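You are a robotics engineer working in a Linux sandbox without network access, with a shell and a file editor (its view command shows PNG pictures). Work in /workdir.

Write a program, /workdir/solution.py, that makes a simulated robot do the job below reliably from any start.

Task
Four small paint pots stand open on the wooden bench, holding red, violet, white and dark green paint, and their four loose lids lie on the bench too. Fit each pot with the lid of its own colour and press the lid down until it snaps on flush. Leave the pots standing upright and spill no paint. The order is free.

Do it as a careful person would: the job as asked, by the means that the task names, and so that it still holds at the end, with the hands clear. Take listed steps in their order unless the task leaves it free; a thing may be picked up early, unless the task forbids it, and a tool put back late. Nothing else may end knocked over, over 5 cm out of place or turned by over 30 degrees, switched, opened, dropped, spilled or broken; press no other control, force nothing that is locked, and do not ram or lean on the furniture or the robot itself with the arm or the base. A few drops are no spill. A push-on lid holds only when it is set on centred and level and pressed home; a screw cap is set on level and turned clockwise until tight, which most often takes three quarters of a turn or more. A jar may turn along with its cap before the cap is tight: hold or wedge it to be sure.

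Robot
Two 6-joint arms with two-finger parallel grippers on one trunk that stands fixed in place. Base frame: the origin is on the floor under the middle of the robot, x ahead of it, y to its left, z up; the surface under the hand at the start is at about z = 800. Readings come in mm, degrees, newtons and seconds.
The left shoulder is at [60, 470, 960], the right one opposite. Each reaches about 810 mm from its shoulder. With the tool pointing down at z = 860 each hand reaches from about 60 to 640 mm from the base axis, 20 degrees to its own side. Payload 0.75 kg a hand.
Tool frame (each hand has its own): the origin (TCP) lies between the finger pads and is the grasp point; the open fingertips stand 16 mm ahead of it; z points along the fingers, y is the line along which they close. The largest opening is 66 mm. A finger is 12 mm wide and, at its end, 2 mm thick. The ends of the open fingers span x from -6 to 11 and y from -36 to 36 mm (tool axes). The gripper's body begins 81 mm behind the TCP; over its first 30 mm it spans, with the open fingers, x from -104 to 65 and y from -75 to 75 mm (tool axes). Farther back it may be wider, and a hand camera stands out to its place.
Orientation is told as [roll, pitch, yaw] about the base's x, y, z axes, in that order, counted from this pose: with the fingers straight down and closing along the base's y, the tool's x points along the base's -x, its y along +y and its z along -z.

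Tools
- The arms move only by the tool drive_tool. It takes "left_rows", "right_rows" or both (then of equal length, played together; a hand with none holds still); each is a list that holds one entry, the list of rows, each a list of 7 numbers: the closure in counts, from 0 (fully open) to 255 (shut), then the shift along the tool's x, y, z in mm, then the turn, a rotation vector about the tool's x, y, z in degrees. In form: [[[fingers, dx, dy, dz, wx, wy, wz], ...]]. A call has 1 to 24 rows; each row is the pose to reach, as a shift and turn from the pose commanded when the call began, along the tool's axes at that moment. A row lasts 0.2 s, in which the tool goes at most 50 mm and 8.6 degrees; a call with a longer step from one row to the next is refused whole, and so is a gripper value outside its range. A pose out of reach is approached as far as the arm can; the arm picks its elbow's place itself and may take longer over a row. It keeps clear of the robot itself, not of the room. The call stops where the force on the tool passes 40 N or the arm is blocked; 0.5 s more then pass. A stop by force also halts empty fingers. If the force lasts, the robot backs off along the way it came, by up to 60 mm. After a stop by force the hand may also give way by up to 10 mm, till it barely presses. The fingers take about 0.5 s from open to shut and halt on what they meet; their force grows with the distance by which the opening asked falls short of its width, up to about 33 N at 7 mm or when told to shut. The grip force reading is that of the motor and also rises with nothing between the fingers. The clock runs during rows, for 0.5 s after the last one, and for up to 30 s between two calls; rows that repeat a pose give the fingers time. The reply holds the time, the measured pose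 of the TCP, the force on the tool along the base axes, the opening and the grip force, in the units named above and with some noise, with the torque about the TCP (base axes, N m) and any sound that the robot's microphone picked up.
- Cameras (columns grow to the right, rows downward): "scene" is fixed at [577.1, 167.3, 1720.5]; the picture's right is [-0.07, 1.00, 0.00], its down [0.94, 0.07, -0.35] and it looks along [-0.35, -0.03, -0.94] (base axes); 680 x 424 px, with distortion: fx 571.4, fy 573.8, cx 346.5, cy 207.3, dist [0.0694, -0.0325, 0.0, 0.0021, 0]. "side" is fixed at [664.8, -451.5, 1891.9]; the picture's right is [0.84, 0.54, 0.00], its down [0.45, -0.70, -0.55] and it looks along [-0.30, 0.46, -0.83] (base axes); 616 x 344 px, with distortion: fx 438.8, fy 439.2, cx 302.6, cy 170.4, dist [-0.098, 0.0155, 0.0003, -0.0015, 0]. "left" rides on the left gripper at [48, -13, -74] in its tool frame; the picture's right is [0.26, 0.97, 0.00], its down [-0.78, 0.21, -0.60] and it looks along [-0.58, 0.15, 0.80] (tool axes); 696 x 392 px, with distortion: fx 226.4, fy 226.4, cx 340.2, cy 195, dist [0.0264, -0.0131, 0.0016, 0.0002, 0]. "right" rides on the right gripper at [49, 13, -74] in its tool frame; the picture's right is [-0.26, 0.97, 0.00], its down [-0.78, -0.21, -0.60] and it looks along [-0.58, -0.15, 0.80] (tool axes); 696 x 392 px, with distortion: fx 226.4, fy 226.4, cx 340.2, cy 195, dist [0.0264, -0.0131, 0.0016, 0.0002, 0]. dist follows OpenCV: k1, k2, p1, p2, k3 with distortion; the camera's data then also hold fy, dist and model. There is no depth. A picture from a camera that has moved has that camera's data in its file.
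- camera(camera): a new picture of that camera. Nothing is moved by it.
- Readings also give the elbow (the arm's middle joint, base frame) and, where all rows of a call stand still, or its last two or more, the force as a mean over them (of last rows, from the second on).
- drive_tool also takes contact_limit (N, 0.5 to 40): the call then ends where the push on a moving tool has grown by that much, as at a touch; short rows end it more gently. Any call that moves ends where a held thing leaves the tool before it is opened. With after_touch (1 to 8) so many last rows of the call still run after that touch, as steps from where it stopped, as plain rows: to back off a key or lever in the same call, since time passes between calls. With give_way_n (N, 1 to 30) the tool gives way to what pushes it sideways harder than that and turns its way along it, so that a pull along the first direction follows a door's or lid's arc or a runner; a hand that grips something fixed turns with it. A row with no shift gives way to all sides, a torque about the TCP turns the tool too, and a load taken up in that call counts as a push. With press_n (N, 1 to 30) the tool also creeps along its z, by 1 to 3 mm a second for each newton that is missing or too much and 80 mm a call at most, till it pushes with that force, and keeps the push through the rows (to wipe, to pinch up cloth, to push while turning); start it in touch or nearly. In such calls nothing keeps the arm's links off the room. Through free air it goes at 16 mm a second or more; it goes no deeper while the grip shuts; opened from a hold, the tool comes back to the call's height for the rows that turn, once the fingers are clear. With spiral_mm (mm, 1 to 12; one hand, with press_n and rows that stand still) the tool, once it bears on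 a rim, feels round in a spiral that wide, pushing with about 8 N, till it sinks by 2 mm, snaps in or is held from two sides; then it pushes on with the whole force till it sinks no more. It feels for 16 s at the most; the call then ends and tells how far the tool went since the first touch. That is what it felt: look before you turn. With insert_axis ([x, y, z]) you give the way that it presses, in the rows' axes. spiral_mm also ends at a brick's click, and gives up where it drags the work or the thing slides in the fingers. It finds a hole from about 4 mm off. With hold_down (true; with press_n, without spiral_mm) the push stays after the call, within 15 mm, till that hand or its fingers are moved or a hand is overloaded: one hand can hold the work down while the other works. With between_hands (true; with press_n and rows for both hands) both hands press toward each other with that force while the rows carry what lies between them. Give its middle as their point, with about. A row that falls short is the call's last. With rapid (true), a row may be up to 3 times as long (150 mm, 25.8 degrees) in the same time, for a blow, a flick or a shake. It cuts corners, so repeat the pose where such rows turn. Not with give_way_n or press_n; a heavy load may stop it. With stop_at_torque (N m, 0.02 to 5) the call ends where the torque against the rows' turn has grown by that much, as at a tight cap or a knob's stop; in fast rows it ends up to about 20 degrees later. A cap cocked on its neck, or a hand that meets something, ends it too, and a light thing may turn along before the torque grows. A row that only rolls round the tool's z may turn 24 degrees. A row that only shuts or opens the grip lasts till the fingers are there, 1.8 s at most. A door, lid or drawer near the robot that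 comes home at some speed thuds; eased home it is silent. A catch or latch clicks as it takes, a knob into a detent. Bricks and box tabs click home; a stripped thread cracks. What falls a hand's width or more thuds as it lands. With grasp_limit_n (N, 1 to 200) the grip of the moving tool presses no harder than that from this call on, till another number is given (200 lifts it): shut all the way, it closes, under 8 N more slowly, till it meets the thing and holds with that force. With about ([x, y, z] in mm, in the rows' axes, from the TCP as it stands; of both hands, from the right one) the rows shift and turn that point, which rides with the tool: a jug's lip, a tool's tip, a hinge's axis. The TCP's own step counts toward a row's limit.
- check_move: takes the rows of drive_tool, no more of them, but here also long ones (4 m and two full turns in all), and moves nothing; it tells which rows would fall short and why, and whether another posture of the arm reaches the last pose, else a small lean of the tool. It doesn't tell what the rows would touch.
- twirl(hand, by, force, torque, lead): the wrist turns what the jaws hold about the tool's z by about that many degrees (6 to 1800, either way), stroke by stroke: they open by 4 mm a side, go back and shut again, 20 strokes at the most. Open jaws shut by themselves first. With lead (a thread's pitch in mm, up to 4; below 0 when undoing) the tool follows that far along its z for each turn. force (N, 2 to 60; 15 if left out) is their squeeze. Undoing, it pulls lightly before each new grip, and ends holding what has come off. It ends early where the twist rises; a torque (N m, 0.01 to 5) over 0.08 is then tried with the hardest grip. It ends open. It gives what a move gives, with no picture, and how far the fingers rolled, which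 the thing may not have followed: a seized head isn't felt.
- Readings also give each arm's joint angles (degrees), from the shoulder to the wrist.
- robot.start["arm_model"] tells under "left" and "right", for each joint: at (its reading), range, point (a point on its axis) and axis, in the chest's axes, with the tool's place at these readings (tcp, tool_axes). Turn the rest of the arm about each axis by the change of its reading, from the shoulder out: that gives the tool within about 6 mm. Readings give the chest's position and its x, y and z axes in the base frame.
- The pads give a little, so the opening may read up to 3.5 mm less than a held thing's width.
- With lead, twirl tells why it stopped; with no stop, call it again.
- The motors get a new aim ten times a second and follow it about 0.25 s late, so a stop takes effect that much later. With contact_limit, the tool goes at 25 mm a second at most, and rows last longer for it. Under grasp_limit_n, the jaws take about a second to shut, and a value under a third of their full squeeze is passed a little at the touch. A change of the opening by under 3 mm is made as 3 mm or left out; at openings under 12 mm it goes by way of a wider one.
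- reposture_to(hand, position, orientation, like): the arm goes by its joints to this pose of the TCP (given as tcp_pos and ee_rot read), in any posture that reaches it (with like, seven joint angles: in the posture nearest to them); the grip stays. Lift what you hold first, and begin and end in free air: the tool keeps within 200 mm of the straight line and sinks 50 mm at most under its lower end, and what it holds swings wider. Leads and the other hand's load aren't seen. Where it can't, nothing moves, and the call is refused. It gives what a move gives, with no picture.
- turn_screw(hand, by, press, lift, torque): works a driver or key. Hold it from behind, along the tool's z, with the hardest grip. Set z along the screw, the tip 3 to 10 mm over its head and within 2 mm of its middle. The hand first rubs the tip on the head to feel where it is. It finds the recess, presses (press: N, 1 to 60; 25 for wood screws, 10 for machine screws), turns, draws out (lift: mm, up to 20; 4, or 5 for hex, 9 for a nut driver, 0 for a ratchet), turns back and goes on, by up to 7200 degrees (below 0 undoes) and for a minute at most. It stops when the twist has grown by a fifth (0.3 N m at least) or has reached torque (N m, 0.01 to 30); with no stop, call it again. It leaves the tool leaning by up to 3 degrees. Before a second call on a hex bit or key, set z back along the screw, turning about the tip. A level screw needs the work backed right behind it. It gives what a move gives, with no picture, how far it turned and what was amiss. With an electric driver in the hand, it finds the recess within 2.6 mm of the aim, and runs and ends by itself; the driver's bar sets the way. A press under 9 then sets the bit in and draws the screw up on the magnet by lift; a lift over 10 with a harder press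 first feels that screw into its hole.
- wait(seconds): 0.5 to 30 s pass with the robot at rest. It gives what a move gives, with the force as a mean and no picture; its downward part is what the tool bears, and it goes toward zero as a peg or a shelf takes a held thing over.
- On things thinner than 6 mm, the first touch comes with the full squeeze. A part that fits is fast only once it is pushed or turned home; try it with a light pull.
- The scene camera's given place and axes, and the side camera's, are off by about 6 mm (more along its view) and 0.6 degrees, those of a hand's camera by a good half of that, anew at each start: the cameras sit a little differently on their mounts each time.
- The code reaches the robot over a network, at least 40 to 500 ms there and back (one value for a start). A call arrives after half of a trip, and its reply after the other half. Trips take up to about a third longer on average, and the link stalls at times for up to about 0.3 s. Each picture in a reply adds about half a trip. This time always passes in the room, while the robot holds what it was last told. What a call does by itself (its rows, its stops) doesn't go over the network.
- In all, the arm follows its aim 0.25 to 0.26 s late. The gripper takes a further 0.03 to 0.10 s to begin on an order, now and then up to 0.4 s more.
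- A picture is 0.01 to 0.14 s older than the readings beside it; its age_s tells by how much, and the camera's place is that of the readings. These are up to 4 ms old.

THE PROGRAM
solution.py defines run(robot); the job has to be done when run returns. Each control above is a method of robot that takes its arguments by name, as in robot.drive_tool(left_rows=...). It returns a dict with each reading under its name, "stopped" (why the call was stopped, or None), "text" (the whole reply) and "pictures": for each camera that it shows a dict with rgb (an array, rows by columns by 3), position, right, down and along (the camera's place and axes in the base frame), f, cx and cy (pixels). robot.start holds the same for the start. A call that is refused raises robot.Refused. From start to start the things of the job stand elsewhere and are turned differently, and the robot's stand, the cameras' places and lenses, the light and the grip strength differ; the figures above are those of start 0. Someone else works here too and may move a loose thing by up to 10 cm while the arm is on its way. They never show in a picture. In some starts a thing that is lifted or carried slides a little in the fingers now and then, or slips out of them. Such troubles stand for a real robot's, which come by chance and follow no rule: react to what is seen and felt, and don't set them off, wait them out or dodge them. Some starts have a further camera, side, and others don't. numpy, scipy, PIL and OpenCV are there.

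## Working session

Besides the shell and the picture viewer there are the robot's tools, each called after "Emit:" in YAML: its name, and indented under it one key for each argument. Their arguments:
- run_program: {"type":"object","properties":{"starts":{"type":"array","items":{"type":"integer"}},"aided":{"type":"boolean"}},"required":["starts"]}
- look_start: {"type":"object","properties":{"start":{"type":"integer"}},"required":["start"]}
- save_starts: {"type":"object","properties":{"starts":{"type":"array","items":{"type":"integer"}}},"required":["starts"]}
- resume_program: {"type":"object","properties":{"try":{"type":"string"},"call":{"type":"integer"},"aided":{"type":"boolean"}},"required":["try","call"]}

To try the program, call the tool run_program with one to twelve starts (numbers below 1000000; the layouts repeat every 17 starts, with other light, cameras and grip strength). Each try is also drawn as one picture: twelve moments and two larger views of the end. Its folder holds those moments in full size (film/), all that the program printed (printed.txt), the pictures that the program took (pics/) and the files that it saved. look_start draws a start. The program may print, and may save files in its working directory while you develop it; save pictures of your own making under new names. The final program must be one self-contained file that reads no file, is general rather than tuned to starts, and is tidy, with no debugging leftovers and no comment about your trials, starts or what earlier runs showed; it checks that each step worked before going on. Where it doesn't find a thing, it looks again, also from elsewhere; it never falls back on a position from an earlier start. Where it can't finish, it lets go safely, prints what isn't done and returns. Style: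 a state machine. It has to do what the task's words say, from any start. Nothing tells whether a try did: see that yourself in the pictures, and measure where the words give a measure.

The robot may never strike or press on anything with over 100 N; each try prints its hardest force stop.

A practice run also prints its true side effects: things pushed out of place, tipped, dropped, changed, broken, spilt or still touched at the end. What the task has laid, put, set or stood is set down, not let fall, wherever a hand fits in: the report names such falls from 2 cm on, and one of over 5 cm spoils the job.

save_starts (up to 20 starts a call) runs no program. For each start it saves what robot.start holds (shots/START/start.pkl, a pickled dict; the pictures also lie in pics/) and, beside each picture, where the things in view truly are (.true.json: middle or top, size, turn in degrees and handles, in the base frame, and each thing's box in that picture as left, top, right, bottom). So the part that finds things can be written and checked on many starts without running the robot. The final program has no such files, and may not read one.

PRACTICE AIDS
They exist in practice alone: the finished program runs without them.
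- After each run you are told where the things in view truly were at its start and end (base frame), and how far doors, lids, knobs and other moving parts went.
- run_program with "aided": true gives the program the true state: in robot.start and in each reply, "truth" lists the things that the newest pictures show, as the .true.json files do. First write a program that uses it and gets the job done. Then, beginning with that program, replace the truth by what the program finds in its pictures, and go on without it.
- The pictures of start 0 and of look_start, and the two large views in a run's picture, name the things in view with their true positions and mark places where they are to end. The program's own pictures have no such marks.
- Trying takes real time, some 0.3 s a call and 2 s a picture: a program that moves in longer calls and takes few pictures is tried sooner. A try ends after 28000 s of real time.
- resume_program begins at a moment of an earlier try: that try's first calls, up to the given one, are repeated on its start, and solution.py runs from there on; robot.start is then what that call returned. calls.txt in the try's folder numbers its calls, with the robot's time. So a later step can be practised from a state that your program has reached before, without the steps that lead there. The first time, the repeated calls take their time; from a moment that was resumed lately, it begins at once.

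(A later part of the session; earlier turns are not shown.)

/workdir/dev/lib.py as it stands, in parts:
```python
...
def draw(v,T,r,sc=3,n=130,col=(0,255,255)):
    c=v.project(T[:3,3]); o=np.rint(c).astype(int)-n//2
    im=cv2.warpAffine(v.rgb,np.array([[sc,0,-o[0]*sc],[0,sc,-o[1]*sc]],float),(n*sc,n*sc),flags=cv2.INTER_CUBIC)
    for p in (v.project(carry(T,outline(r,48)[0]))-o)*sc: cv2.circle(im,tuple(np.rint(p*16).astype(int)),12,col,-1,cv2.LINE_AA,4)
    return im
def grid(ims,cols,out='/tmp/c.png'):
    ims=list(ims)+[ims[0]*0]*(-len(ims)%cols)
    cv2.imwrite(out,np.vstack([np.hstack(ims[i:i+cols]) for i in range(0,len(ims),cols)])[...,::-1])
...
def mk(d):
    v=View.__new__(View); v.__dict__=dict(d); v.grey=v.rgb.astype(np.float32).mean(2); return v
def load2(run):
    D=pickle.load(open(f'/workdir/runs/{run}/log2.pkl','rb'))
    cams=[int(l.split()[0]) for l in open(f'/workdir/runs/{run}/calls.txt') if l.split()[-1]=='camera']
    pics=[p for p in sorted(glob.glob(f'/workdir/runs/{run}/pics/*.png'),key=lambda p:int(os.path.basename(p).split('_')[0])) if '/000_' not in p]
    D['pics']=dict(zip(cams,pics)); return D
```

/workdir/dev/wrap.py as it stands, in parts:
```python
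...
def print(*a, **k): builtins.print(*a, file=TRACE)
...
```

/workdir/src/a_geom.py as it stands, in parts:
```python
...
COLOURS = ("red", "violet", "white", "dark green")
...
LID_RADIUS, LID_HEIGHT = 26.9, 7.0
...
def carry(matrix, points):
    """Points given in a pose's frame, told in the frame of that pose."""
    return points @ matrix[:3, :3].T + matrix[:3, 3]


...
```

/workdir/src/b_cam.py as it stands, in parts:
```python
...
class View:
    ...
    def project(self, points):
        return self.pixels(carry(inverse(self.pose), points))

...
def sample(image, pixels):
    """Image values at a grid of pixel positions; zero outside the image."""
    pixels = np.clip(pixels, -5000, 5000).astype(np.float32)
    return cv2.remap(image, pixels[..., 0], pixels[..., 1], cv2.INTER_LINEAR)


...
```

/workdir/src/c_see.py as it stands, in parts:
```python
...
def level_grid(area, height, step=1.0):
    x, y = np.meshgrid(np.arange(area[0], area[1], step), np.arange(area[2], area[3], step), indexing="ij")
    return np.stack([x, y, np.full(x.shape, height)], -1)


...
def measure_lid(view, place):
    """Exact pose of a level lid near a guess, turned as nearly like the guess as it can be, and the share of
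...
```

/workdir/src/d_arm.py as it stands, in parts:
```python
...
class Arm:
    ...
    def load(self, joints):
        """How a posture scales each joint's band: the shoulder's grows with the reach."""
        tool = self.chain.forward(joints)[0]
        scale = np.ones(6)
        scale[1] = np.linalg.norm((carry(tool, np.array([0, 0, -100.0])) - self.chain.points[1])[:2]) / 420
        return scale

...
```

```bash
cd /workdir; grep -nE "STALE|^\[[0-9]+\] (choose|grasp|put_down|turn_over|search|release|regrip)|^[a-z_]+: |flush|STOP" runs/028_start2/trace.txt | cut -c1-130 | head -120
```

```text
6:   STALE by [-50.81 -13.17   0.     0.     0.   -11.93]
7:   STALE by [-48.72  18.     0.     0.     0.    -9.64]
8:[63] choose None right None 
12:[78] grasp white right (0, 0.2, '') c0.5 q[47. 31. 93.  0. 56. 50.]
18:   STALE by [ 17.82 -46.59   0.    -0.    -0.     7.83]
20:      STOP 89 stopped in row 10 (right hand): the held thing left the tool; the commanded pose is now the measured one
21:bring: the lid has slipped out of the fingers
23:[90] choose white right (0, 0.2, '') 
24:[90] search white right (0, 0.2, '') 
27:[121] choose white left (0, 0.2, '') 
31:[138] grasp white right (8, 1.9, '') c1.5 q[ 33.  51.  56.   9.  73. -93.]
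38:grasp: the fingers did not close on the white lid
40:[148] choose white right (8, 1.9, '') 
44:[161] grasp white right (0, 2.0, '') c6.1 q[ 36.  46.  65.   0.  69. -87.]
97:      STOP 247 stopped in row 5 (right hand): the force on the tool passed its limit at 40 N (the readings are from after the s
125:      STOP 299 stopped in row 5 (right hand): the force on the tool passed its limit at 40 N (the readings are from after the 
143:      STOP 323 stopped in row 5 (right hand): the force on the tool passed its limit at 40 N (the readings are from after the 
160:      STOP 355 stopped in row 5 (right hand): the force on the tool passed its limit at 40 N (the readings are from after the 
167:set_on: the white lid does not go on
169:[361] put_down white right (0, 2.0, '') 
172:[366] choose white right (0, 2.0, '') 
176:[381] grasp white right (16, 1.2, '') c0.3 q[ 49.  24. 107.  -2.  32.  10.]
281:      STOP 568 stopped in row 6 (right hand): the force on the tool passed its limit at 40 N (the readings are from after the 
299:      STOP 601 stopped in row 6 (right hand): the force on the tool passed its limit at 40 N (the readings are from after the 
306:set_on: the white lid does not go on
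308:[607] put_down white right (16, 1.2, '') 
311:[612] choose white right (16, 1.2, '') 
315:[627] grasp white right (8, 1.2, '') c0.4 q[49. 28. 99. -0. 45.  8.]
367:      STOP 718 stopped in row 5 (right hand): the force on the tool passed its limit at 40 N (the readings are from after the 
385:      STOP 748 stopped in row 6 (right hand): the force on the tool passed its limit at 40 N (the readings are from after the 
403:      STOP 775 stopped in row 6 (right hand): the force on the tool passed its limit at 40 N (the readings are from after the 
444:set_on: the white lid does not go on
446:[831] put_down white right (8, 1.2, '') 
449:[836] choose white right (8, 1.2, '') 
453:[851] grasp white right (0, 1.4, '') c0.3 q[49. 32. 92.  0. 56.  8.]
506:      STOP 944 stopped in row 5 (right hand): the force on the tool passed its limit at 40 N (the readings are from after the 
558:      STOP 1029 stopped in row 5 (right hand): the force on the tool passed its limit at 40 N (the readings are from after the
577:      STOP 1057 stopped in row 5 (right hand): the force on the tool passed its limit at 40 N (the readings are from after the
584:set_on: the white lid does not go on
586:[1063] put_down white right (0, 1.4, '') 
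589:[1068] choose white right (0, 1.4, '') 
593:[1083] grasp white right (16, 1.7, '') c0.3 q[ 49.  24. 107.  -2.  32.  10.]
662:      STOP 1204 stopped in row 7 (right hand): the force on the tool passed its limit at 40 N (the readings are from after the
681:      STOP 1232 stopped in row 6 (right hand): the force on the tool passed its limit at 40 N (the readings are from after the
723:set_on: the white lid does not go on
725:[1299] put_down white right (16, 1.7, '') 
728:[1304] choose white right (16, 1.7, '') 
732:[1319] grasp white right (8, 1.7, '') c0.3 q[49. 28. 99. -0. 45.  8.]
800:      STOP 1441 stopped in row 5 (right hand): the force on the tool passed its limit at 40 N (the readings are from after the
818:      STOP 1473 stopped in row 5 (right hand): the force on the tool passed its limit at 40 N (the readings are from after the
849:set_on: the white lid does not go on
851:[1533] put_down white right (8, 1.7, '') 
854:[1538] choose white right (8, 1.7, '') 
858:[1553] grasp white right (24, 1.7, '') c0.3 q[ 50.  22. 115.  -5.  20.  13.]
988:set_on: the white lid does not go on
990:[1773] put_down white right (24, 1.7, '') 
993:[1778] choose white right (24, 1.7, '') 
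997:[1793] grasp dark green right (0, 1.1, '') c1.0 q[55. 49. 60.  0. 71. 59.]
1003:   STALE by [-12.72  61.89   0.     0.    -0.   -14.95]
1008:      STOP 1810 stopped in row 15 (right hand): the held thing left the tool; the commanded pose is now the measured one
1009:find_pot: the lid has slipped out of the fingers
1011:[1811] choose dark green right (0, 1.1, '') 
1012:[1811] search dark green right (0, 1.1, '') 
1015:[1854] choose dark green left (0, 1.1, '') 
1019:[1869] grasp violet left (0, 0.8, '') c0.4 q[ 39.  24. 107.  -2.  50. -50.]
1025:   STALE by [43.74 29.37  0.    0.    0.    7.86]
1031:find_pot: the violet pot is not where it was seen
1033:[1891] put_down violet left (0, 0.8, '') 
1036:[1896] choose violet left (0, 0.8, '') 
1037:[1896] search violet left (0, 0.8, '') 
1040:[1927] choose violet right (0, 0.8, '') 
1044:[1944] grasp violet left (8, 1.1, '') c0.2 q[ 34.  36.  84.   6.  56. -60.]
1064:[1972] release violet left (8, 1.1, '') 
1068:The violet lid sits flush on its pot.
1069:[1976] choose violet left (8, 1.1, '') 
1073:   STALE by [ -6.83 -28.14   0.     0.     0.    17.36]
1074:[1991] grasp red left (0, 0.4, '') c5.9 q[53. 39. 78. -2. 64. 71.]
1078:grasp: the red lid is not where it was seen
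1080:[1997] choose red left (0, 0.4, '') 
1081:[1997] search red left (0, 0.4, '') 
1084:[2028] choose red right (0, 0.4, '') 
1088:   STALE by [16.84  7.69  0.    0.    0.   22.13]
1089:[2043] grasp dark green right (-12, 6.4, '') c1.8 q[30. 47. 65.  4. 80. 19.]
1096:[2053] put_down dark green right (-12, 6.4, '') 
1099:[2059] choose dark green right (-12, 6.4, '') 
1103:[2074] grasp dark green right (8, 0.4, '') c0.1 q[ 17.  16. 120.   9.  38. -46.]
1131:[2121] release dark green right (8, 0.4, '') 
1135:The dark green lid sits flush on its pot.
1136:[2125] choose dark green right (8, 0.4, '') 
1140:[2141] grasp red left (8, 0.8, '') c0.4 q[ 53.  33.  89. -10.  54.  59.]
1146:   STALE by [-5.11 77.64  0.   -0.    0.    1.29]
1164:[2196] release red left (8, 0.8, '') 
1168:The red lid sits flush on its pot.
1169:[2200] choose red left (8, 0.8, '') 
1173:[2217] grasp white right (0, 2.4, '') c1.2 q[ 51.  29.  97.   1.  54. 100.]
1183:   STALE by [-22.53 -20.32   0.    -0.    -0.    14.39]
1199:      STOP 2262 stopped in row 7 (right hand): the held thing left the tool; the commanded pose is now the measured one
1201:find_pot: the lid has slipped out of the fingers
1203:[2263] choose white right (0, 2.4, '') 
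1204:[2263] search white right (0, 2.4, '') 
1207:[2306] choose white left (0, 2.4, '') 
1211:[2323] grasp white right (-12, 8.1, '') c4.9 q[ 35.  36.  85.  10.  50. 138.]
1230:[2353] release white right (-12, 8.1, '') 
1234:The white lid sits flush on its pot.
1235:[2357] choose white right (-12, 8.1, '') 
```

```bash
cd /workdir; grep -nE "STALE|^\[[0-9]+\] |^[a-z_]+: |flush|STOP|seen|pots" runs/028_start4/trace.txt | cut -c1-260 | tail -62
```

```text
109:[306] find_pot violet left (0, 1.5, '') 
111:[315] find_lid violet left (0, 1.5, '') 
112:[322] grasp violet left (0, 1.5, '') c1.4 q[ 38.  23. 107.   0.  52. 130.]
118:   STALE by [14.31 14.27  0.    0.    0.    7.36]
119:[332] bring violet left (0, 1.5, '') 
122:[336] find_pot violet left (0, 1.5, '') 
123:[345] find_pot violet left (0, 1.5, '') 
125:[354] set_on violet left (0, 1.5, '') c0.0 q[34. 36. 72. -0. 73. -9.]
126:      STOP 357 stopped in row 6 (left hand): the held thing left the tool; the commanded pose is now the measured one
127:set_on: the lid has slipped out of the fingers
128:[357] recover violet left (0, 1.5, '') 
129:[359] choose violet left (0, 1.5, '') 
130:[359] search violet left (0, 1.5, '') 
131:     seen lid10/vio[484, 185]0.79 lid10/red[378, 308]0.78 pot3/whi[446, 60]0.84 lid10/dar[426, -257]0.90 lid3/whi[374, -137]0.86 pot3/whi[448, 62]0.51
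132:     pots {'red': [378, 308], 'vio': [484, 185], 'whi': [446, 60], 'dar': [426, -257]} lids {'whi': [374, -137, 807], 'vio': [484, 185, 863]}
133:[390] choose violet right (0, 1.5, '') 
134:[391] find_lid violet left (8, 5.6, '') 
135:[397] grasp violet left (8, 5.6, '') c5.3 q[ 33.  32.  80.   2.  63. -11.]
140:[406] press violet left (8, 5.6, '') 
145:[411] release violet left (8, 5.6, '') 
146:[413] check violet left (8, 5.6, '') 
149:The violet lid sits flush on its pot.
150:[415] choose violet left (8, 5.6, '') 
151:[415] find_pot white left (36, 4.8, '') 
153:[424] find_lid white left (36, 4.8, '') 
154:[430] grasp white left (36, 4.8, '') c2.9 q[ 57.  61.  44.  26.  49. -45.]
160:[440] bring white left (36, 4.8, '') 
163:   STALE by [12.49 10.6   0.   -0.    0.    5.99]
164:[443] set_on white left (36, 4.8, '') c0.2 q[ 43.  29.  93.  20.  27. -28.]
169:[452] press white left (36, 4.8, '') 
176:[462] bring white left (36, 4.8, '') 
179:[466] find_pot white left (36, 4.8, '') 
181:[472] set_on white left (36, 4.8, '') c2.9 q[ 60.  57.  47. -47.  89. 106.]
188:[492] bring white left (36, 4.8, '') 
191:[497] set_on white left (36, 4.8, '') c0.0 q[ 46.  25. 101.   6.  18. -18.]
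197:[514] bring white left (36, 4.8, '') 
200:[519] find_pot white left (36, 4.8, '') 
201:      STOP 521 stopped in row 4 (left hand): the held thing left the tool; the commanded pose is now the measured one
202:find_pot: the lid has slipped out of the fingers
203:[521] recover white left (36, 4.8, '') 
204:[522] choose white left (36, 4.8, '') 
205:[522] search white left (36, 4.8, '') 
206:     seen lid10/red[378, 308]0.78 lid10/vio[484, 185]0.71 pot3/whi[445, 63]0.76 lid3/whi[497, 127]0.74 lid10/dar[426, -257]0.88 pot3/whi[444, 65]0.62
207:     pots {'red': [378, 308], 'vio': [484, 185], 'whi': [445, 63], 'dar': [426, -257]} lids {'whi': [497, 127, 807]}
208:[553] choose white right (36, 4.8, '') 
209:[553] search white right (36, 4.8, '') 
210:     seen lid10/red[378, 308]0.72 pot3/whi[444, 62]0.79 lid10/vio[485, 186]0.64 lid3/whi[498, 127]0.70 lid10/dar[426, -257]0.80 pot3/whi[444, 64]0.53
211:     pots {'red': [378, 308], 'vio': [485, 186], 'whi': [444, 62], 'dar': [426, -257]} lids {'whi': [498, 127, 807]}
212:[596] choose white left (36, 4.8, '') 
213:[596] search white left (36, 4.8, '') 
214:     seen lid10/red[379, 308]0.76 pot3/whi[444, 62]0.83 lid10/vio[484, 186]0.68 lid3/whi[497, 128]0.48 lid10/dar[426, -257]0.90 pot3/whi[445, 65]0.43
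215:     pots {'red': [379, 308], 'vio': [484, 186], 'whi': [444, 62], 'dar': [426, -257]} lids {'whi': [497, 128, 807]}
216:[627] choose white right (36, 4.8, '') 
217:[627] search white right (36, 4.8, '') 
218:     seen lid10/red[378, 308]0.77 lid10/vio[484, 185]0.73 pot3/whi[445, 62]0.78 lid3/whi[498, 127]0.75 lid10/dar[426, -257]0.88 pot3/whi[444, 65]0.63
219:     pots {'red': [378, 308], 'vio': [484, 185], 'whi': [445, 62], 'dar': [426, -257]} lids {'whi': [498, 127, 807]}
220:[658] choose white left (36, 4.8, '') 
221:[658] search white left (36, 4.8, '') 
222:     seen lid10/red[377, 308]0.72 pot3/whi[444, 62]0.79 lid10/vio[485, 186]0.60 lid3/whi[498, 127]0.70 lid10/dar[426, -257]0.80 pot3/whi[444, 64]0.52
223:     pots {'red': [377, 308], 'vio': [485, 186], 'whi': [444, 62], 'dar': [426, -257]} lids {'whi': [498, 127, 807]}
224:[701] choose white right (36, 4.8, '') 
225:[701] finish white right (36, 4.8, '') 
```

```bash
cd /workdir; sed -n '40,100p' runs/028_start2/trace.txt | grep -v "bear" | cut -c1-230
```

```text
[148] choose white right (8, 1.9, '') 
[148] find_pot white right (0, 2.0, '') 
    measure [449.22 -81.93 860.01] gap [ 0.22  0.07  0.41  0.   -0.    3.32]
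[155] find_lid white right (0, 2.0, '') 
[161] grasp white right (0, 2.0, '') c6.1 q[ 36.  46.  65.   0.  69. -87.]
    look 165  w65.9 [] 
    recognise [0.77, 0.17, 0.14, 0.2] [-0.16 -0.37 -0.33 -0.83 -0.63 -0.64]
    measure [ 492.23 -153.77  806.42] gap [ 0.23 -0.77 -0.58 -0.08 -0.03 -0.72]
      share 0.98
    look 170 lid-goal [ 1.34  0.14 -0.38  0.5   0.67 -0.75] grip [ 0.6  0.2 -1.2  0.2 -0.8  0.1] w52.7 [0.73, 0.73] 
[171] bring white right (0, 2.0, '') 
    look 174 lid-goal [-7.74 21.46 25.2  -0.29  0.14  0.11] grip [ 0.7  0.3 -1.2  0.1 -0.8  0.1] w52.7 [0.77, 0.77] 
    measure [449.31 -81.99 860.13] gap [ 0.09 -0.06  0.12 -0.   -0.   -0.13]
[174] set_on white right (0, 2.0, '') c0.2 q[ 45.  46.  54.  -0.  80. -59.]
    look 179 lid-goal [ 0.63  1.12  9.47  0.47 -0.73 -0.3 ] grip [ 0.6  0.3 -1.2 -0.1 -0.7  0. ] w52.7 [0.77, 0.77] T [1. 1.] z 870.0 tilt 179 dyaw 0.0 pot [451.0, -81.0, 830.0] 0
    line_up 2 calls [-0.04  0.44  0.    0.04 -0.3  -0.29] gap 5.9
    look 182 lid-goal [-0.15  0.81  3.02  0.77 -0.33 -0.32] grip [ 0.6  0.3 -1.2 -0.2 -1.2  0. ] w52.7 [0.77, 0.77] T [0. 1.] z 864.0 tilt 180 dyaw 0.0 pot [451.0, -81.0, 830.0] 0
[182] press white right (0, 2.0, '') 
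    look 185 lid-goal [-0.36  0.77  3.19  0.86 -0.35 -0.27] grip [ 0.6  0.3 -1.1 -0.2 -1.1  0.1] w52.7 [0.77, 0.77] T [-1.  0.] z 864.0 tilt 180 dyaw 0.0 pot [451.0, -81.0, 830.0] 0
    look 188 lid-goal [-0.78  0.12  3.27  0.67 -0.29 -0.33] grip [ 0.6  0.3 -1.1 -0.  -1.   0.1] w52.7 [0.77, 0.77] T [0. 1.] z 864.0 tilt 180 dyaw 0.0 pot [450.0, -82.0, 830.0] 0
    look 191 lid-goal [-0.33  0.33  2.89  0.55 -0.03 -0.41] grip [ 0.6  0.3 -0.9  0.3 -1.   0. ] w52.7 [0.77, 0.77] T [0. 1.] z 864.0 tilt 180 dyaw 0.0 pot [450.0, -82.0, 830.0] 0
[192] bring white right (0, 2.0, '') 
    look 196 lid-goal [-7.39 20.67 27.98 -0.01  0.11 -0.21] grip [ 0.6  0.3 -0.8  0.4 -1.1  0.1] w52.7 [0.77, 0.77] 
    measure [448.78 -82.42 860.13] gap [-0.44 -0.48  0.12 -0.   -0.    0.07]
[196] set_on white right (0, 2.0, '') c0.2 q[ 45.  46.  55.  -1.  80. -59.]
    look 202 lid-goal [ 0.35  0.98  9.9   1.19 -0.53  0.11] grip [ 0.6  0.3 -0.9  0.6 -1.1  0.1] w52.7 [0.77, 0.77] T [1. 2.] z 871.0 tilt 179 dyaw 1.0 pot [450.0, -82.0, 830.0] 0
    line_up 3 calls [-0.38  0.26  0.    0.72 -0.07  0.1 ] gap 6.3
    look 205 lid-goal [-0.51  0.02  3.11  0.71 -0.06  0.12] grip [ 0.6  0.3 -0.8  0.4 -1.1  0. ] w52.7 [0.78, 0.78] T [0. 1.] z 864.0 tilt 180 dyaw 1.0 pot [450.0, -82.0, 830.0] 0
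[205] press white right (0, 2.0, '') 
    look 208 lid-goal [-0.8  -0.15  2.9   0.68 -0.07  0.13] grip [ 0.6  0.3 -0.8  0.2 -1.2  0.1] w52.7 [0.77, 0.77] T [0. 1.] z 864.0 tilt 180 dyaw 1.0 pot [450.0, -82.0, 830.0] 0
    look 211 lid-goal [-0.59 -0.33  2.71  0.81 -0.19  0.  ] grip [ 0.6  0.3 -0.8  0.2 -1.3  0.1] w52.7 [0.77, 0.77] T [0. 1.] z 864.0 tilt 180 dyaw 0.0 pot [450.0, -82.0, 830.0] 0
    look 214 lid-goal [-0.26  0.01  3.14  0.45  0.25 -0.01] grip [ 0.6  0.3 -0.8  0.4 -1.2  0. ] w52.7 [0.77, 0.77] T [-1.  0.] z 864.0 tilt 180 dyaw 0.0 pot [451.0, -81.0, 830.0] 0
[215] bring white right (0, 2.0, '') 
    look 219 lid-goal [-7.21 20.8  27.63 -0.03  0.12 -0.12] grip [ 0.6  0.3 -0.7  0.5 -1.3  0.1] w52.7 [0.78, 0.78] 
    measure [448.87 -82.29 860.14] gap [-0.35 -0.36  0.13 -0.   -0.   -0.16]
[219] set_on white right (0, 2.0, '') c0.2 q[ 45.  46.  54.  -1.  80. -59.]
    look 230 lid-goal [ 0.32  0.96 14.09  1.5  -1.69  0.05] grip [ 0.6  0.3 -0.7  0.7 -1.   0.1] w52.7 [0.77, 0.77] T [0. 1.] z 875.0 tilt 178 dyaw 0.0 pot [451.0, -81.0, 830.0] 0
    look 234 lid-goal [ 1.16  1.09 15.29  1.41 -1.97  0.16] grip [ 0.6  0.3 -0.7  0.8 -0.9  0.2] w52.7 [0.77, 0.77] T [1. 1.] z 876.0 tilt 178 dyaw 1.0 pot [451.0, -81.0, 830.0] 0
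    line_up 12 calls [-0.14 -0.22  0.    0.55 -1.11  0.17] gap 11.7
    look 237 lid-goal [ 0.03 -0.12  3.62  0.78 -1.4   0.06] grip [ 0.6  0.3 -0.7  0.6 -1.1  0.1] w52.7 [0.77, 0.77] T [0. 0.] z 864.0 tilt 179 dyaw 0.0 pot [451.0, -81.0, 830.0] 0
[237] press white right (0, 2.0, '') 
    look 240 lid-goal [-0.46 -0.26  3.5   0.83 -1.18  0.05] grip [ 0.6  0.3 -0.7  0.7 -1.2  0.1] w52.7 [0.77, 0.77] T [0. 0.] z 864.0 tilt 179 dyaw 0.0 pot [450.0, -81.0, 830.0] 0
    look 243 lid-goal [-0.7  -0.31  3.43  0.88 -1.11 -0.01] grip [ 0.6  0.3 -0.6  0.7 -1.2  0.1] w52.7 [0.76, 0.76] T [ 0. -1.] z 864.0 tilt 179 dyaw 0.0 pot [450.0, -81.0, 830.0] 1
    look 246 lid-goal [-0.75 -0.31  3.15  0.99 -0.81 -0.02] grip [ 0.6  0.3 -0.6  0.9 -1.3  0.1] w52.7 [0.76, 0.76] T [ 0. -1.] z 864.0 tilt 179 dyaw 1.0 pot [450.0, -81.0, 830.0] 1
      STOP 247 stopped in row 5 (right hand): the force on the tool passed its limit at 40 N (the readings are from after the stop); the commanded pose is now the measured one
    look 249 lid-goal [-0.21  0.06  2.74  0.81 -0.15 -0.04] grip [ 0.6  0.3 -0.   1.9 -1.2  0. ] w52.7 [0.75, 0.75] T [0. 0.] z 864.0 tilt 180 dyaw 0.0 pot [451.0, -81.0, 830.0] 0
[249] bring white right (0, 2.0, '') 
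```

```bash
cd /workdir; grep -E "look.*lid-goal.* T " runs/028_start2/trace.txt | awk '{for(i=1;i<=NF;i++) if($i=="T") print}' | sed -E 's/grip \[[^]]*\] w[0-9.]+ \[[^]]*\]//' | sed -n '20,330p' | awk 'NR%9==0' | cut -c1-190; cat dev/t37.py
```

```text
    look 310 lid-goal [ 0.82  0.99 11.84  0.9  -0.92  0.06]  T [1. 1.] z 873.0 tilt 179 dyaw 1.0 pot [451.0, -81.0, 830.0] 0
    look 354 lid-goal [ 0.43  1.41  2.97  0.54 -0.09  0.  ]  T [1. 1.] z 864.0 tilt 180 dyaw 0.0 pot [450.0, -81.0, 830.0] 0
    look 436 lid-goal [-0.15  0.53  3.    0.36 -0.21  0.12]  T [0. 0.] z 864.0 tilt 180 dyaw 0.0 pot [450.0, -81.0, 830.0] 0
    look 487 lid-goal [ 0.92  1.81 11.4   0.93 -0.83  0.16]  T [2. 2.] z 872.0 tilt 179 dyaw 0.0 pot [449.0, -82.0, 830.0] 0
    look 531 lid-goal [ 0.12  0.88  3.33  0.01 -0.25  0.55]  T [0. 1.] z 864.0 tilt 180 dyaw 0.0 pot [448.0, -83.0, 830.0] 0
    look 591 lid-goal [ 0.83  1.07  3.56  0.38 -0.26 -0.06]  T [0. 2.] z 864.0 tilt 179 dyaw -1.0 pot [448.0, -84.0, 830.0] 0
    look 660 lid-goal [-0.1  -0.13  2.8  -0.05 -0.56  0.17]  T [-1.  0.] z 864.0 tilt 180 dyaw 0.0 pot [447.0, -84.0, 830.0] 0
    look 714 lid-goal [ 1.53  1.64  3.05  0.06 -0.43 -0.26]  T [1. 2.] z 864.0 tilt 180 dyaw 0.0 pot [447.0, -84.0, 830.0] 0
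    look 762 lid-goal [ 0.88  0.89 13.3   0.69 -1.17 -0.1 ]  T [2. 2.] z 874.0 tilt 179 dyaw 0.0 pot [446.0, -85.0, 830.0] 0
    look 795 lid-goal [ 0.89  0.55  3.11  0.23 -0.15 -0.08]  T [1. 0.] z 864.0 tilt 180 dyaw 0.0 pot [446.0, -84.0, 830.0] 0
    look 873 lid-goal [-0.23  0.5   9.44  1.51 -0.68  0.24]  T [0. 0.] z 870.0 tilt 179 dyaw 0.0 pot [445.0, -85.0, 830.0] 0
    look 917 lid-goal [ 0.69 -0.47  2.76  0.44 -0.37 -0.32]  T [ 2. -1.] z 864.0 tilt 180 dyaw 0.0 pot [445.0, -85.0, 830.0] 0
    look 961 lid-goal [-0.31 -1.09  3.61  0.64  0.93  0.24]  T [0. 0.] z 864.0 tilt 179 dyaw 0.0 pot [445.0, -86.0, 830.0] 0
    look 1000 lid-goal [ 1.22  0.17  3.08  0.38 -0.15 -0.1 ]  T [1. 0.] z 864.0 tilt 180 dyaw 0.0 pot [445.0, -85.0, 830.0] 0
    look 1044 lid-goal [ 1.21  1.27 11.95  1.29 -0.21  0.13]  T [1. 2.] z 873.0 tilt 179 dyaw 0.0 pot [445.0, -86.0, 830.0] 0
    look 1118 lid-goal [ 0.62 -0.54  2.84  0.2  -0.6  -0.62]  T [ 0. -1.] z 864.0 tilt 180 dyaw 0.0 pot [445.0, -86.0, 830.0] 0
    look 1164 lid-goal [ 0.1   0.42  3.07  0.29 -0.43  0.58]  T [-1.  1.] z 864.0 tilt 180 dyaw 1.0 pot [445.0, -87.0, 830.0] 0
    look 1216 lid-goal [ 1.17  0.54  6.53  0.92 -0.95  0.62]  T [1. 1.] z 867.0 tilt 178 dyaw 1.0 pot [444.0, -87.0, 830.0] 0
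    look 1252 lid-goal [ 0.35  0.51  3.38 -0.06 -0.19  0.2 ]  T [1. 1.] z 864.0 tilt 180 dyaw 0.0 pot [444.0, -87.0, 830.0] 0
    look 1291 lid-goal [ 0.89  0.84  3.3  -0.4  -0.27 -0.15]  T [1. 1.] z 864.0 tilt 180 dyaw -1.0 pot [444.0, -87.0, 830.0] 0
    look 1371 lid-goal [ 0.07  0.84  3.02  0.22 -0.23 -0.31]  T [-1.  0.] z 864.0 tilt 180 dyaw 0.0 pot [445.0, -87.0, 830.0] 0
    look 1431 lid-goal [-1.28 -1.37  3.56 -0.06  0.67  0.17]  T [-1. -1.] z 864.0 tilt 179 dyaw 0.0 pot [444.0, -88.0, 830.0] 0
    look 1472 lid-goal [-1.14 -0.81  2.97  0.32 -0.44  0.21]  T [0. 1.] z 864.0 tilt 180 dyaw 0.0 pot [443.0, -89.0, 830.0] 0
    look 1576 lid-goal [ 0.33  0.82 10.47  0.52 -0.57 -0.19]  T [0. 1.] z 871.0 tilt 179 dyaw 0.0 pot [442.0, -89.0, 830.0] 0
    look 1611 lid-goal [-0.39 -0.36  3.1  -0.06 -0.8   0.15]  T [-1. -1.] z 864.0 tilt 180 dyaw 0.0 pot [442.0, -89.0, 830.0] 0
    look 1662 lid-goal [ 0.56  0.39  3.49  0.84 -0.21  0.34]  T [1. 1.] z 864.0 tilt 179 dyaw 1.0 pot [441.0, -90.0, 830.0] 0
    look 1700 lid-goal [-0.65 -0.16  3.36  0.09 -0.31  0.36]  T [1. 1.] z 864.0 tilt 180 dyaw 0.0 pot [440.0, -91.0, 830.0] 0
    look 1747 lid-goal [-0.51 -0.69  4.76 -0.2  -0.19  0.09]  T [2. 3.] z 865.0 tilt 180 dyaw 0.0 pot [439.0, -93.0, 830.0] 0
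    look 2100 lid-goal [-1.99 -0.05  2.06 -0.21 -6.34  0.31]  T [0. 0.] z 861.0 tilt 1 dyaw 0.0 pot [414.0, -254.0, 830.0] 0
    look 2247 lid-goal [ 0.45  0.2   2.87  2.08 -2.27  0.23]  T [-23. -20.] z 863.0 tilt 177 dyaw 14.0 pot [438.0, -95.0, 830.0] 0
from lib import *
ims=[]
for a in sys.argv[1:]:
    run,ns=a.split(':'); D=load2(run); L={e['n']:e for e in D['log'] if e['kind']=='look'}
    for n in map(int,ns.split(',')):
        e=L[n]; im=e['view']['rgb'].copy(); cv2.putText(im,f'{run} {n}',(5,15),0,0.5,(0,255,255)); ims.append(im)
grid(ims,2)
```

```bash
cd /workdir; sed -n '9,40p' runs/028_start2/trace.txt | cut -c1-200; cd dev; python3 t37.py 028_start2:82,142,165,385
```

```text
[63] find_pot white right (0, 0.2, '') 
    measure [449.42 -82.   859.97] gap [ 0.42 -0.    0.37  0.   -0.    3.5 ]
[72] find_lid white right (0, 0.2, '') 
[78] grasp white right (0, 0.2, '') c0.5 q[47. 31. 93.  0. 56. 50.]
    look 82  w65.9 [] 
    measure [ 368.51 -140.69  806.61] gap [ 0.51  0.31 -0.39 -0.04 -0.02 -0.18]
      share 0.97
    bear 0 F[-3.3 -3.6  5. ] moved [0.56 1.01 4.46] dq [ 0.03 -0.47 -0.16  0.01  0.33 -0.22]
    look 87 lid-goal [ 0.58  1.79 -0.47 -0.37 -0.48 -0.44] grip [-0.6  0.4 -0.5 -0.1 -0.5 -0.1] w52.7 [0.72, 0.72] 
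   STALE by [ 17.82 -46.59   0.    -0.    -0.     7.83]
[88] bring white right (0, 0.2, '') 
      STOP 89 stopped in row 10 (right hand): the held thing left the tool; the commanded pose is now the measured one
bring: the lid has slipped out of the fingers
[89] recover white right (0, 0.2, '') 
[90] choose white right (0, 0.2, '') 
[90] search white right (0, 0.2, '') 
     seen pot3/vio[452, 74]0.87 pot3/red[471, 328]0.69 lid3/vio[371, 217]0.88 pot3/whi[448, -85]0.60 lid3/dar[369, -22]0.70 lid3/red[370, 98]0.69 pot3/dar[360, 20]0.48 pot3/dar[421, -257]0.89 pot3/whi
     pots {'red': [471, 328], 'vio': [452, 74], 'whi': [449, -82], 'dar': [421, -257]} lids {'red': [370, 98, 807], 'vio': [371, 217, 807], 'dar': [369, -22, 807], 'whi': [507, -142, 807]}
[121] choose white left (0, 0.2, '') 
[122] find_pot white right (8, 1.9, '') 
    measure [449.52 -81.75 859.99] gap [ 0.52 -0.75  0.39 -0.   -0.    3.02]
[132] find_lid white right (8, 1.9, '') 
[138] grasp white right (8, 1.9, '') c1.5 q[ 33.  51.  56.   9.  73. -93.]
    look 142  w65.9 [] 
    recognise [0.23, 0.29, 0.22, 0.2] None
    measure [ 506.95 -142.09  806.67] gap [-0.05 -0.09 -0.33 -0.1  -0.04 -1.35]
      share 0.95
    bear 0 F[ 4.4  0.6 15.5] moved [ 3.95  4.1  21.56] dq [ 0.06 -1.98 -0.43  0.19  0.37 -0.08]
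    bear 0 F[-1.6 -1.  16.9] moved [ 6.34  5.69 25.16] dq [ 0.06 -2.16 -0.78  0.19  0.19 -0.05]
grasp: the fingers did not close on the white lid
[146] recover white right (8, 1.9, '') 
[148] choose white right (8, 1.9, '') 
```

View /tmp/c.png

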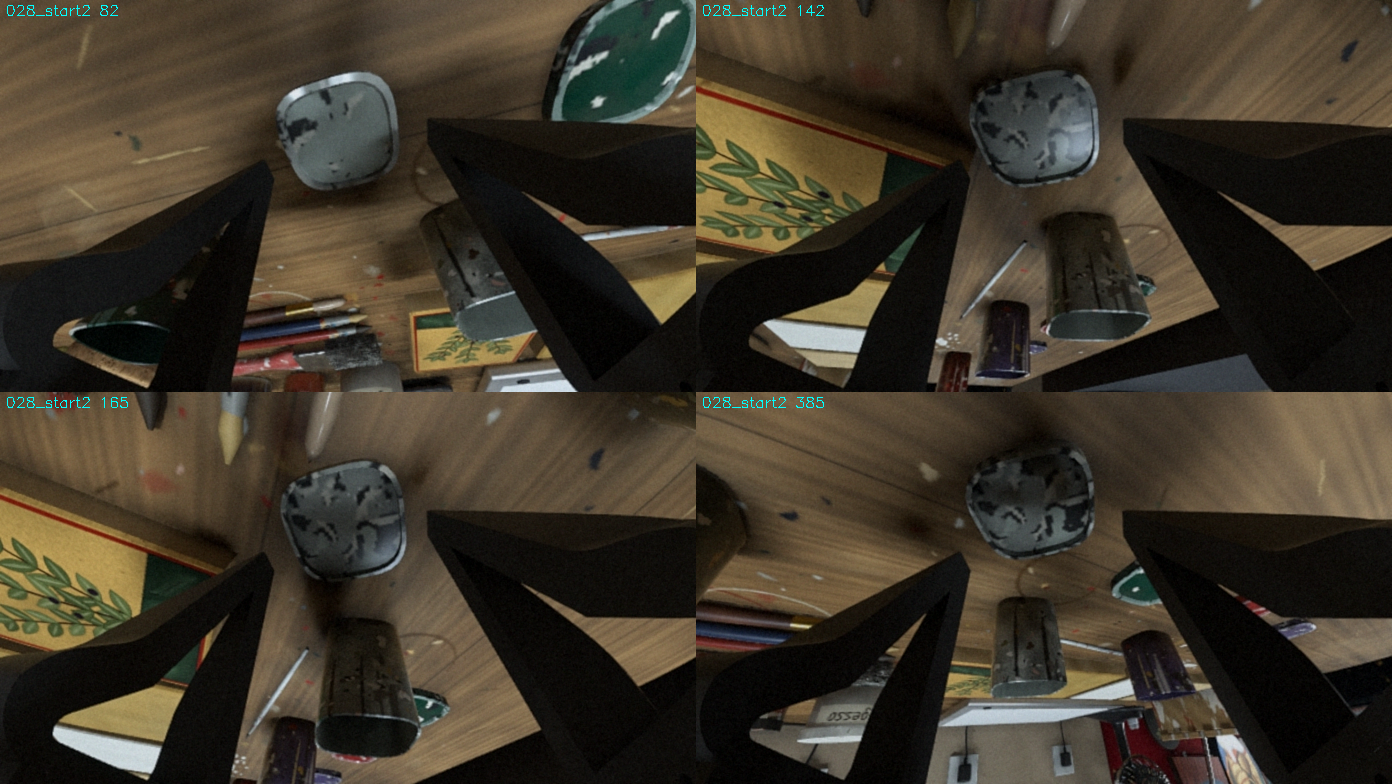

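```bash
cd /workdir/dev; cat > t52.py <<'E'
# dataset of grasp looks: view, lid pose, truth tilt
from lib import *
out=[]
for f in sorted(glob.glob('/workdir/runs/0*/log2.pkl')):
    run=f.split('/')[-2]
    try: D=load2(run)
    except Exception as e: print(run,e); continue
    prev=None
    for e in D['log']:
        if e['kind']!='look' or e['state']!='grasp' or e['grip0'] is not None or e['goal'] is None: continue
        t=e['truth'].get(f"{e['colour']} pot lid")
        v=mk(e['view'])
        try: lid,share=measure_lid(v,e['goal'])
        except Exception as x: continue
        if lid is None: continue
        out.append(dict(run=run,n=e['n'],colour=e['colour'],view=e['view'],lid=lid,share=share,goal=e['goal'],tilt=t and t.get('tilt'),tc=t and t['centre']))
pickle.dump(out,open('/tmp/grasps.pkl','wb')); print(len(out))
E
time python3 t52.py; cat > t53.py <<'E'
from lib import *
G=pickle.load(open('/tmp/grasps.pkl','rb'))
def mottle(view,lid):
    pixels = view.project(carry(lid, level_grid((-19, 19, -19, 19), 0.0, 0.6)))
    shades = cv2.GaussianBlur(np.log(sample(view.grey, pixels) + 8), (0, 0), 1.0)
    return np.mean(np.abs(shades - ndimage.median_filter(shades, 15)) > 0.1)
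for c in COLOURS:
    top=[(round(mottle(mk(g['view']),g['lid']),2)) for g in G if g['colour']==c and (g['tilt'] or 0)<90]
    print(c,len(top),np.percentile(top,[0,50,90,99,100]))
for g in G:
    if (g['tilt'] or 0)>90: print(g['run'],g['n'],g['colour'],g['tilt'],round(g['share'],2),round(mottle(mk(g['view']),g['lid']),2))
E
python3 t53.py
```

```text
309
red 63 [0.14 0.15 0.17 0.27 0.37]
violet 64 [0.13 0.15 0.17 0.17 0.17]
white 95 [0.08 0.11 0.12 0.2  0.44]
dark green 70 [0.12 0.16 0.18 0.25 0.27]
022_start0 274 red 180 0.77 0.42
022_start0 390 violet 180 0.9 0.41
022_start2 515 white 180 0.92 0.34
022_start2 611 red 180 0.92 0.41
023_start8 488 dark green 180 0.73 0.39
025_start50 352 white 180 0.92 0.37
028_start2 142 white 180 0.95 0.23
028_start2 165 white 180 0.98 0.33
028_start2 385 white 180 0.91 0.4
028_start2 631 white 180 0.91 0.38
028_start2 855 white 180 0.93 0.36
028_start2 1087 white 180 0.91 0.41
028_start2 1323 white 180 0.94 0.38
028_start2 1557 white 180 0.9 0.37
028_start2 2222 white 180 0.89 0.38
028_start5 410 violet 174 0.75 0.4
028_start5 550 violet 180 0.58 0.4
real	0m40.159s
user	0m35.095s
sys	0m3.207s
```

```bash
cd /workdir/dev; cat > t53.py <<'E'
from lib import *
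G=pickle.load(open('/tmp/grasps.pkl','rb'))
def dev(view,lid,r=19,blur=1.0,med=15):
    pixels = view.project(carry(lid, level_grid((-r, r, -r, r), 0.0, 0.6)))
    shades = cv2.GaussianBlur(np.log(sample(view.grey, pixels) + 8), (0, 0), blur)
    return np.abs(shades - ndimage.median_filter(shades, med))
for g in G: g['v']=mk(g['view']); g['m']=np.mean(dev(g['v'],g['lid'])>0.1)
odd=[g for g in G if (g['tilt'] or 0)<90 and g['m']>0.18]
for g in odd: print(g['run'],g['n'],g['colour'],g['tilt'],g['tc'],g['lid'][:3,3],round(g['share'],2),round(g['m'],2))
grid([draw(g['v'],g['lid'],LID_RADIUS,2,170) for g in odd],4)
top=[g for g in G if (g['tilt'] or 0)<90 and g['m']<=0.25]; und=[g for g in G if (g['tilt'] or 0)>90]
for r,blur,med in [(19,1,15),(19,1.5,21),(19,1,25),(17,1,15),(21,1,15),(19,2,25)]:
    dt=[dev(g['v'],g['lid'],r,blur,med) for g in top]; du=[dev(g['v'],g['lid'],r,blur,med) for g in und]
    for th in (0.05,0.07,0.1,0.14):
        a=np.sort([np.mean(d>th) for d in dt]); b=np.sort([np.mean(d>th) for d in du])
        print(r,blur,med,th,'top',a[[len(a)//2,-3,-2,-1]],'under',b[[0,1,len(b)//2]])
E
python3 t53.py
```

```text
019_start2 362 dark green 0 [379.0, -11.0, 804.0] [379.84 -11.74 806.28] 0.93 0.23
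019_start2 402 dark green 0 [438.0, -310.0, 804.0] [ 438.89 -310.41  806.86] 0.58 0.23
020_start2 98 dark green 0 [370.0, -20.0, 804.0] [370.38 -20.16 806.96] 0.89 0.18
022_start2 702 dark green 11 [438.0, -249.0, 862.0] [ 437.16 -251.37  862.52] 0.63 0.27
022_start2 723 dark green 12 [439.0, -249.0, 862.0] [ 439.36 -249.9   863.1 ] 0.62 0.22
023_start12 193 white 0 [368.0, -141.0, 804.0] [ 363.36 -147.37  806.99] 0.56 0.18
023_start8 365 red 0 [381.0, 114.0, 804.0] [391.9  121.62 806.96] 0.94 0.19
023_start8 414 white 0 [370.0, -140.0, 804.0] [ 353.01 -148.98  813.25] 0.93 0.44
025_start51 212 dark green 0 [315.0, -22.0, 804.0] [303.11 -20.73 807.27] 0.89 0.21
025_start61 136 red 12 [473.0, 332.0, 861.0] [467.26 337.02 863.76] 0.55 0.21
025_start62 137 red 0 [370.0, 150.0, 804.0] [373.81 151.57 807.27] 0.83 0.18
025_start62 175 dark green 0 [370.0, 30.0, 804.0] [374.19  31.1  807.77] 0.97 0.18
027_start102 257 red None None [464.64 325.44 805.7 ] 0.64 0.37
028_start2 2047 dark green 0 [463.0, -215.0, 804.0] [ 468.07 -216.73  806.71] 0.49 0.24
028_start2 2078 dark green 0 [407.0, -346.0, 804.0] [ 404.3  -347.02  806.36] 0.94 0.18
19 1 15 0.05 top [0.22 0.45 0.47 0.49] under [0.43 0.51 0.56]
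19 1 15 0.07 top [0.18 0.33 0.34 0.36] under [0.33 0.43 0.48]
19 1 15 0.1 top [0.15 0.23 0.23 0.24] under [0.23 0.33 0.38]
19 1 15 0.14 top [0.12 0.16 0.17 0.19] under [0.16 0.24 0.31]
19 1.5 21 0.05 top [0.28 0.49 0.51 0.53] under [0.47 0.55 0.61]
19 1.5 21 0.07 top [0.21 0.39 0.39 0.4 ] under [0.36 0.47 0.52]
19 1.5 21 0.1 top [0.17 0.26 0.27 0.29] under [0.24 0.37 0.42]
19 1.5 21 0.14 top [0.14 0.2  0.2  0.22] under [0.14 0.25 0.32]
19 1 25 0.05 top [0.34 0.59 0.62 0.63] under [0.54 0.58 0.65]
19 1 25 0.07 top [0.25 0.46 0.5  0.5 ] under [0.43 0.51 0.56]
19 1 25 0.1 top [0.19 0.35 0.36 0.36] under [0.31 0.42 0.47]
19 1 25 0.14 top [0.15 0.24 0.24 0.27] under [0.19 0.31 0.37]
17 1 15 0.05 top [0.22 0.46 0.47 0.51] under [0.44 0.51 0.53]
17 1 15 0.07 top [0.17 0.33 0.33 0.37] under [0.33 0.43 0.46]
17 1 15 0.1 top [0.14 0.21 0.22 0.23] under [0.23 0.33 0.38]
17 1 15 0.14 top [0.12 0.14 0.15 0.16] under [0.16 0.24 0.31]
21 1 15 0.05 top [0.26 0.49 0.49 0.51] under [0.45 0.51 0.59]
21 1 15 0.07 top [0.22 0.37 0.37 0.39] under [0.35 0.42 0.51]
21 1 15 0.1 top [0.17 0.26 0.28 0.28] under [0.25 0.33 0.41]
21 1 15 0.14 top [0.14 0.19 0.2  0.21] under [0.19 0.25 0.33]
19 2 25 0.05 top [0.32 0.55 0.59 0.62] under [0.48 0.55 0.63]
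19 2 25 0.07 top [0.24 0.45 0.48 0.5 ] under [0.36 0.47 0.52]
19 2 25 0.1 top [0.19 0.33 0.35 0.35] under [0.23 0.36 0.41]
19 2 25 0.14 top [0.15 0.22 0.24 0.25] under [0.13 0.23 0.31]
```

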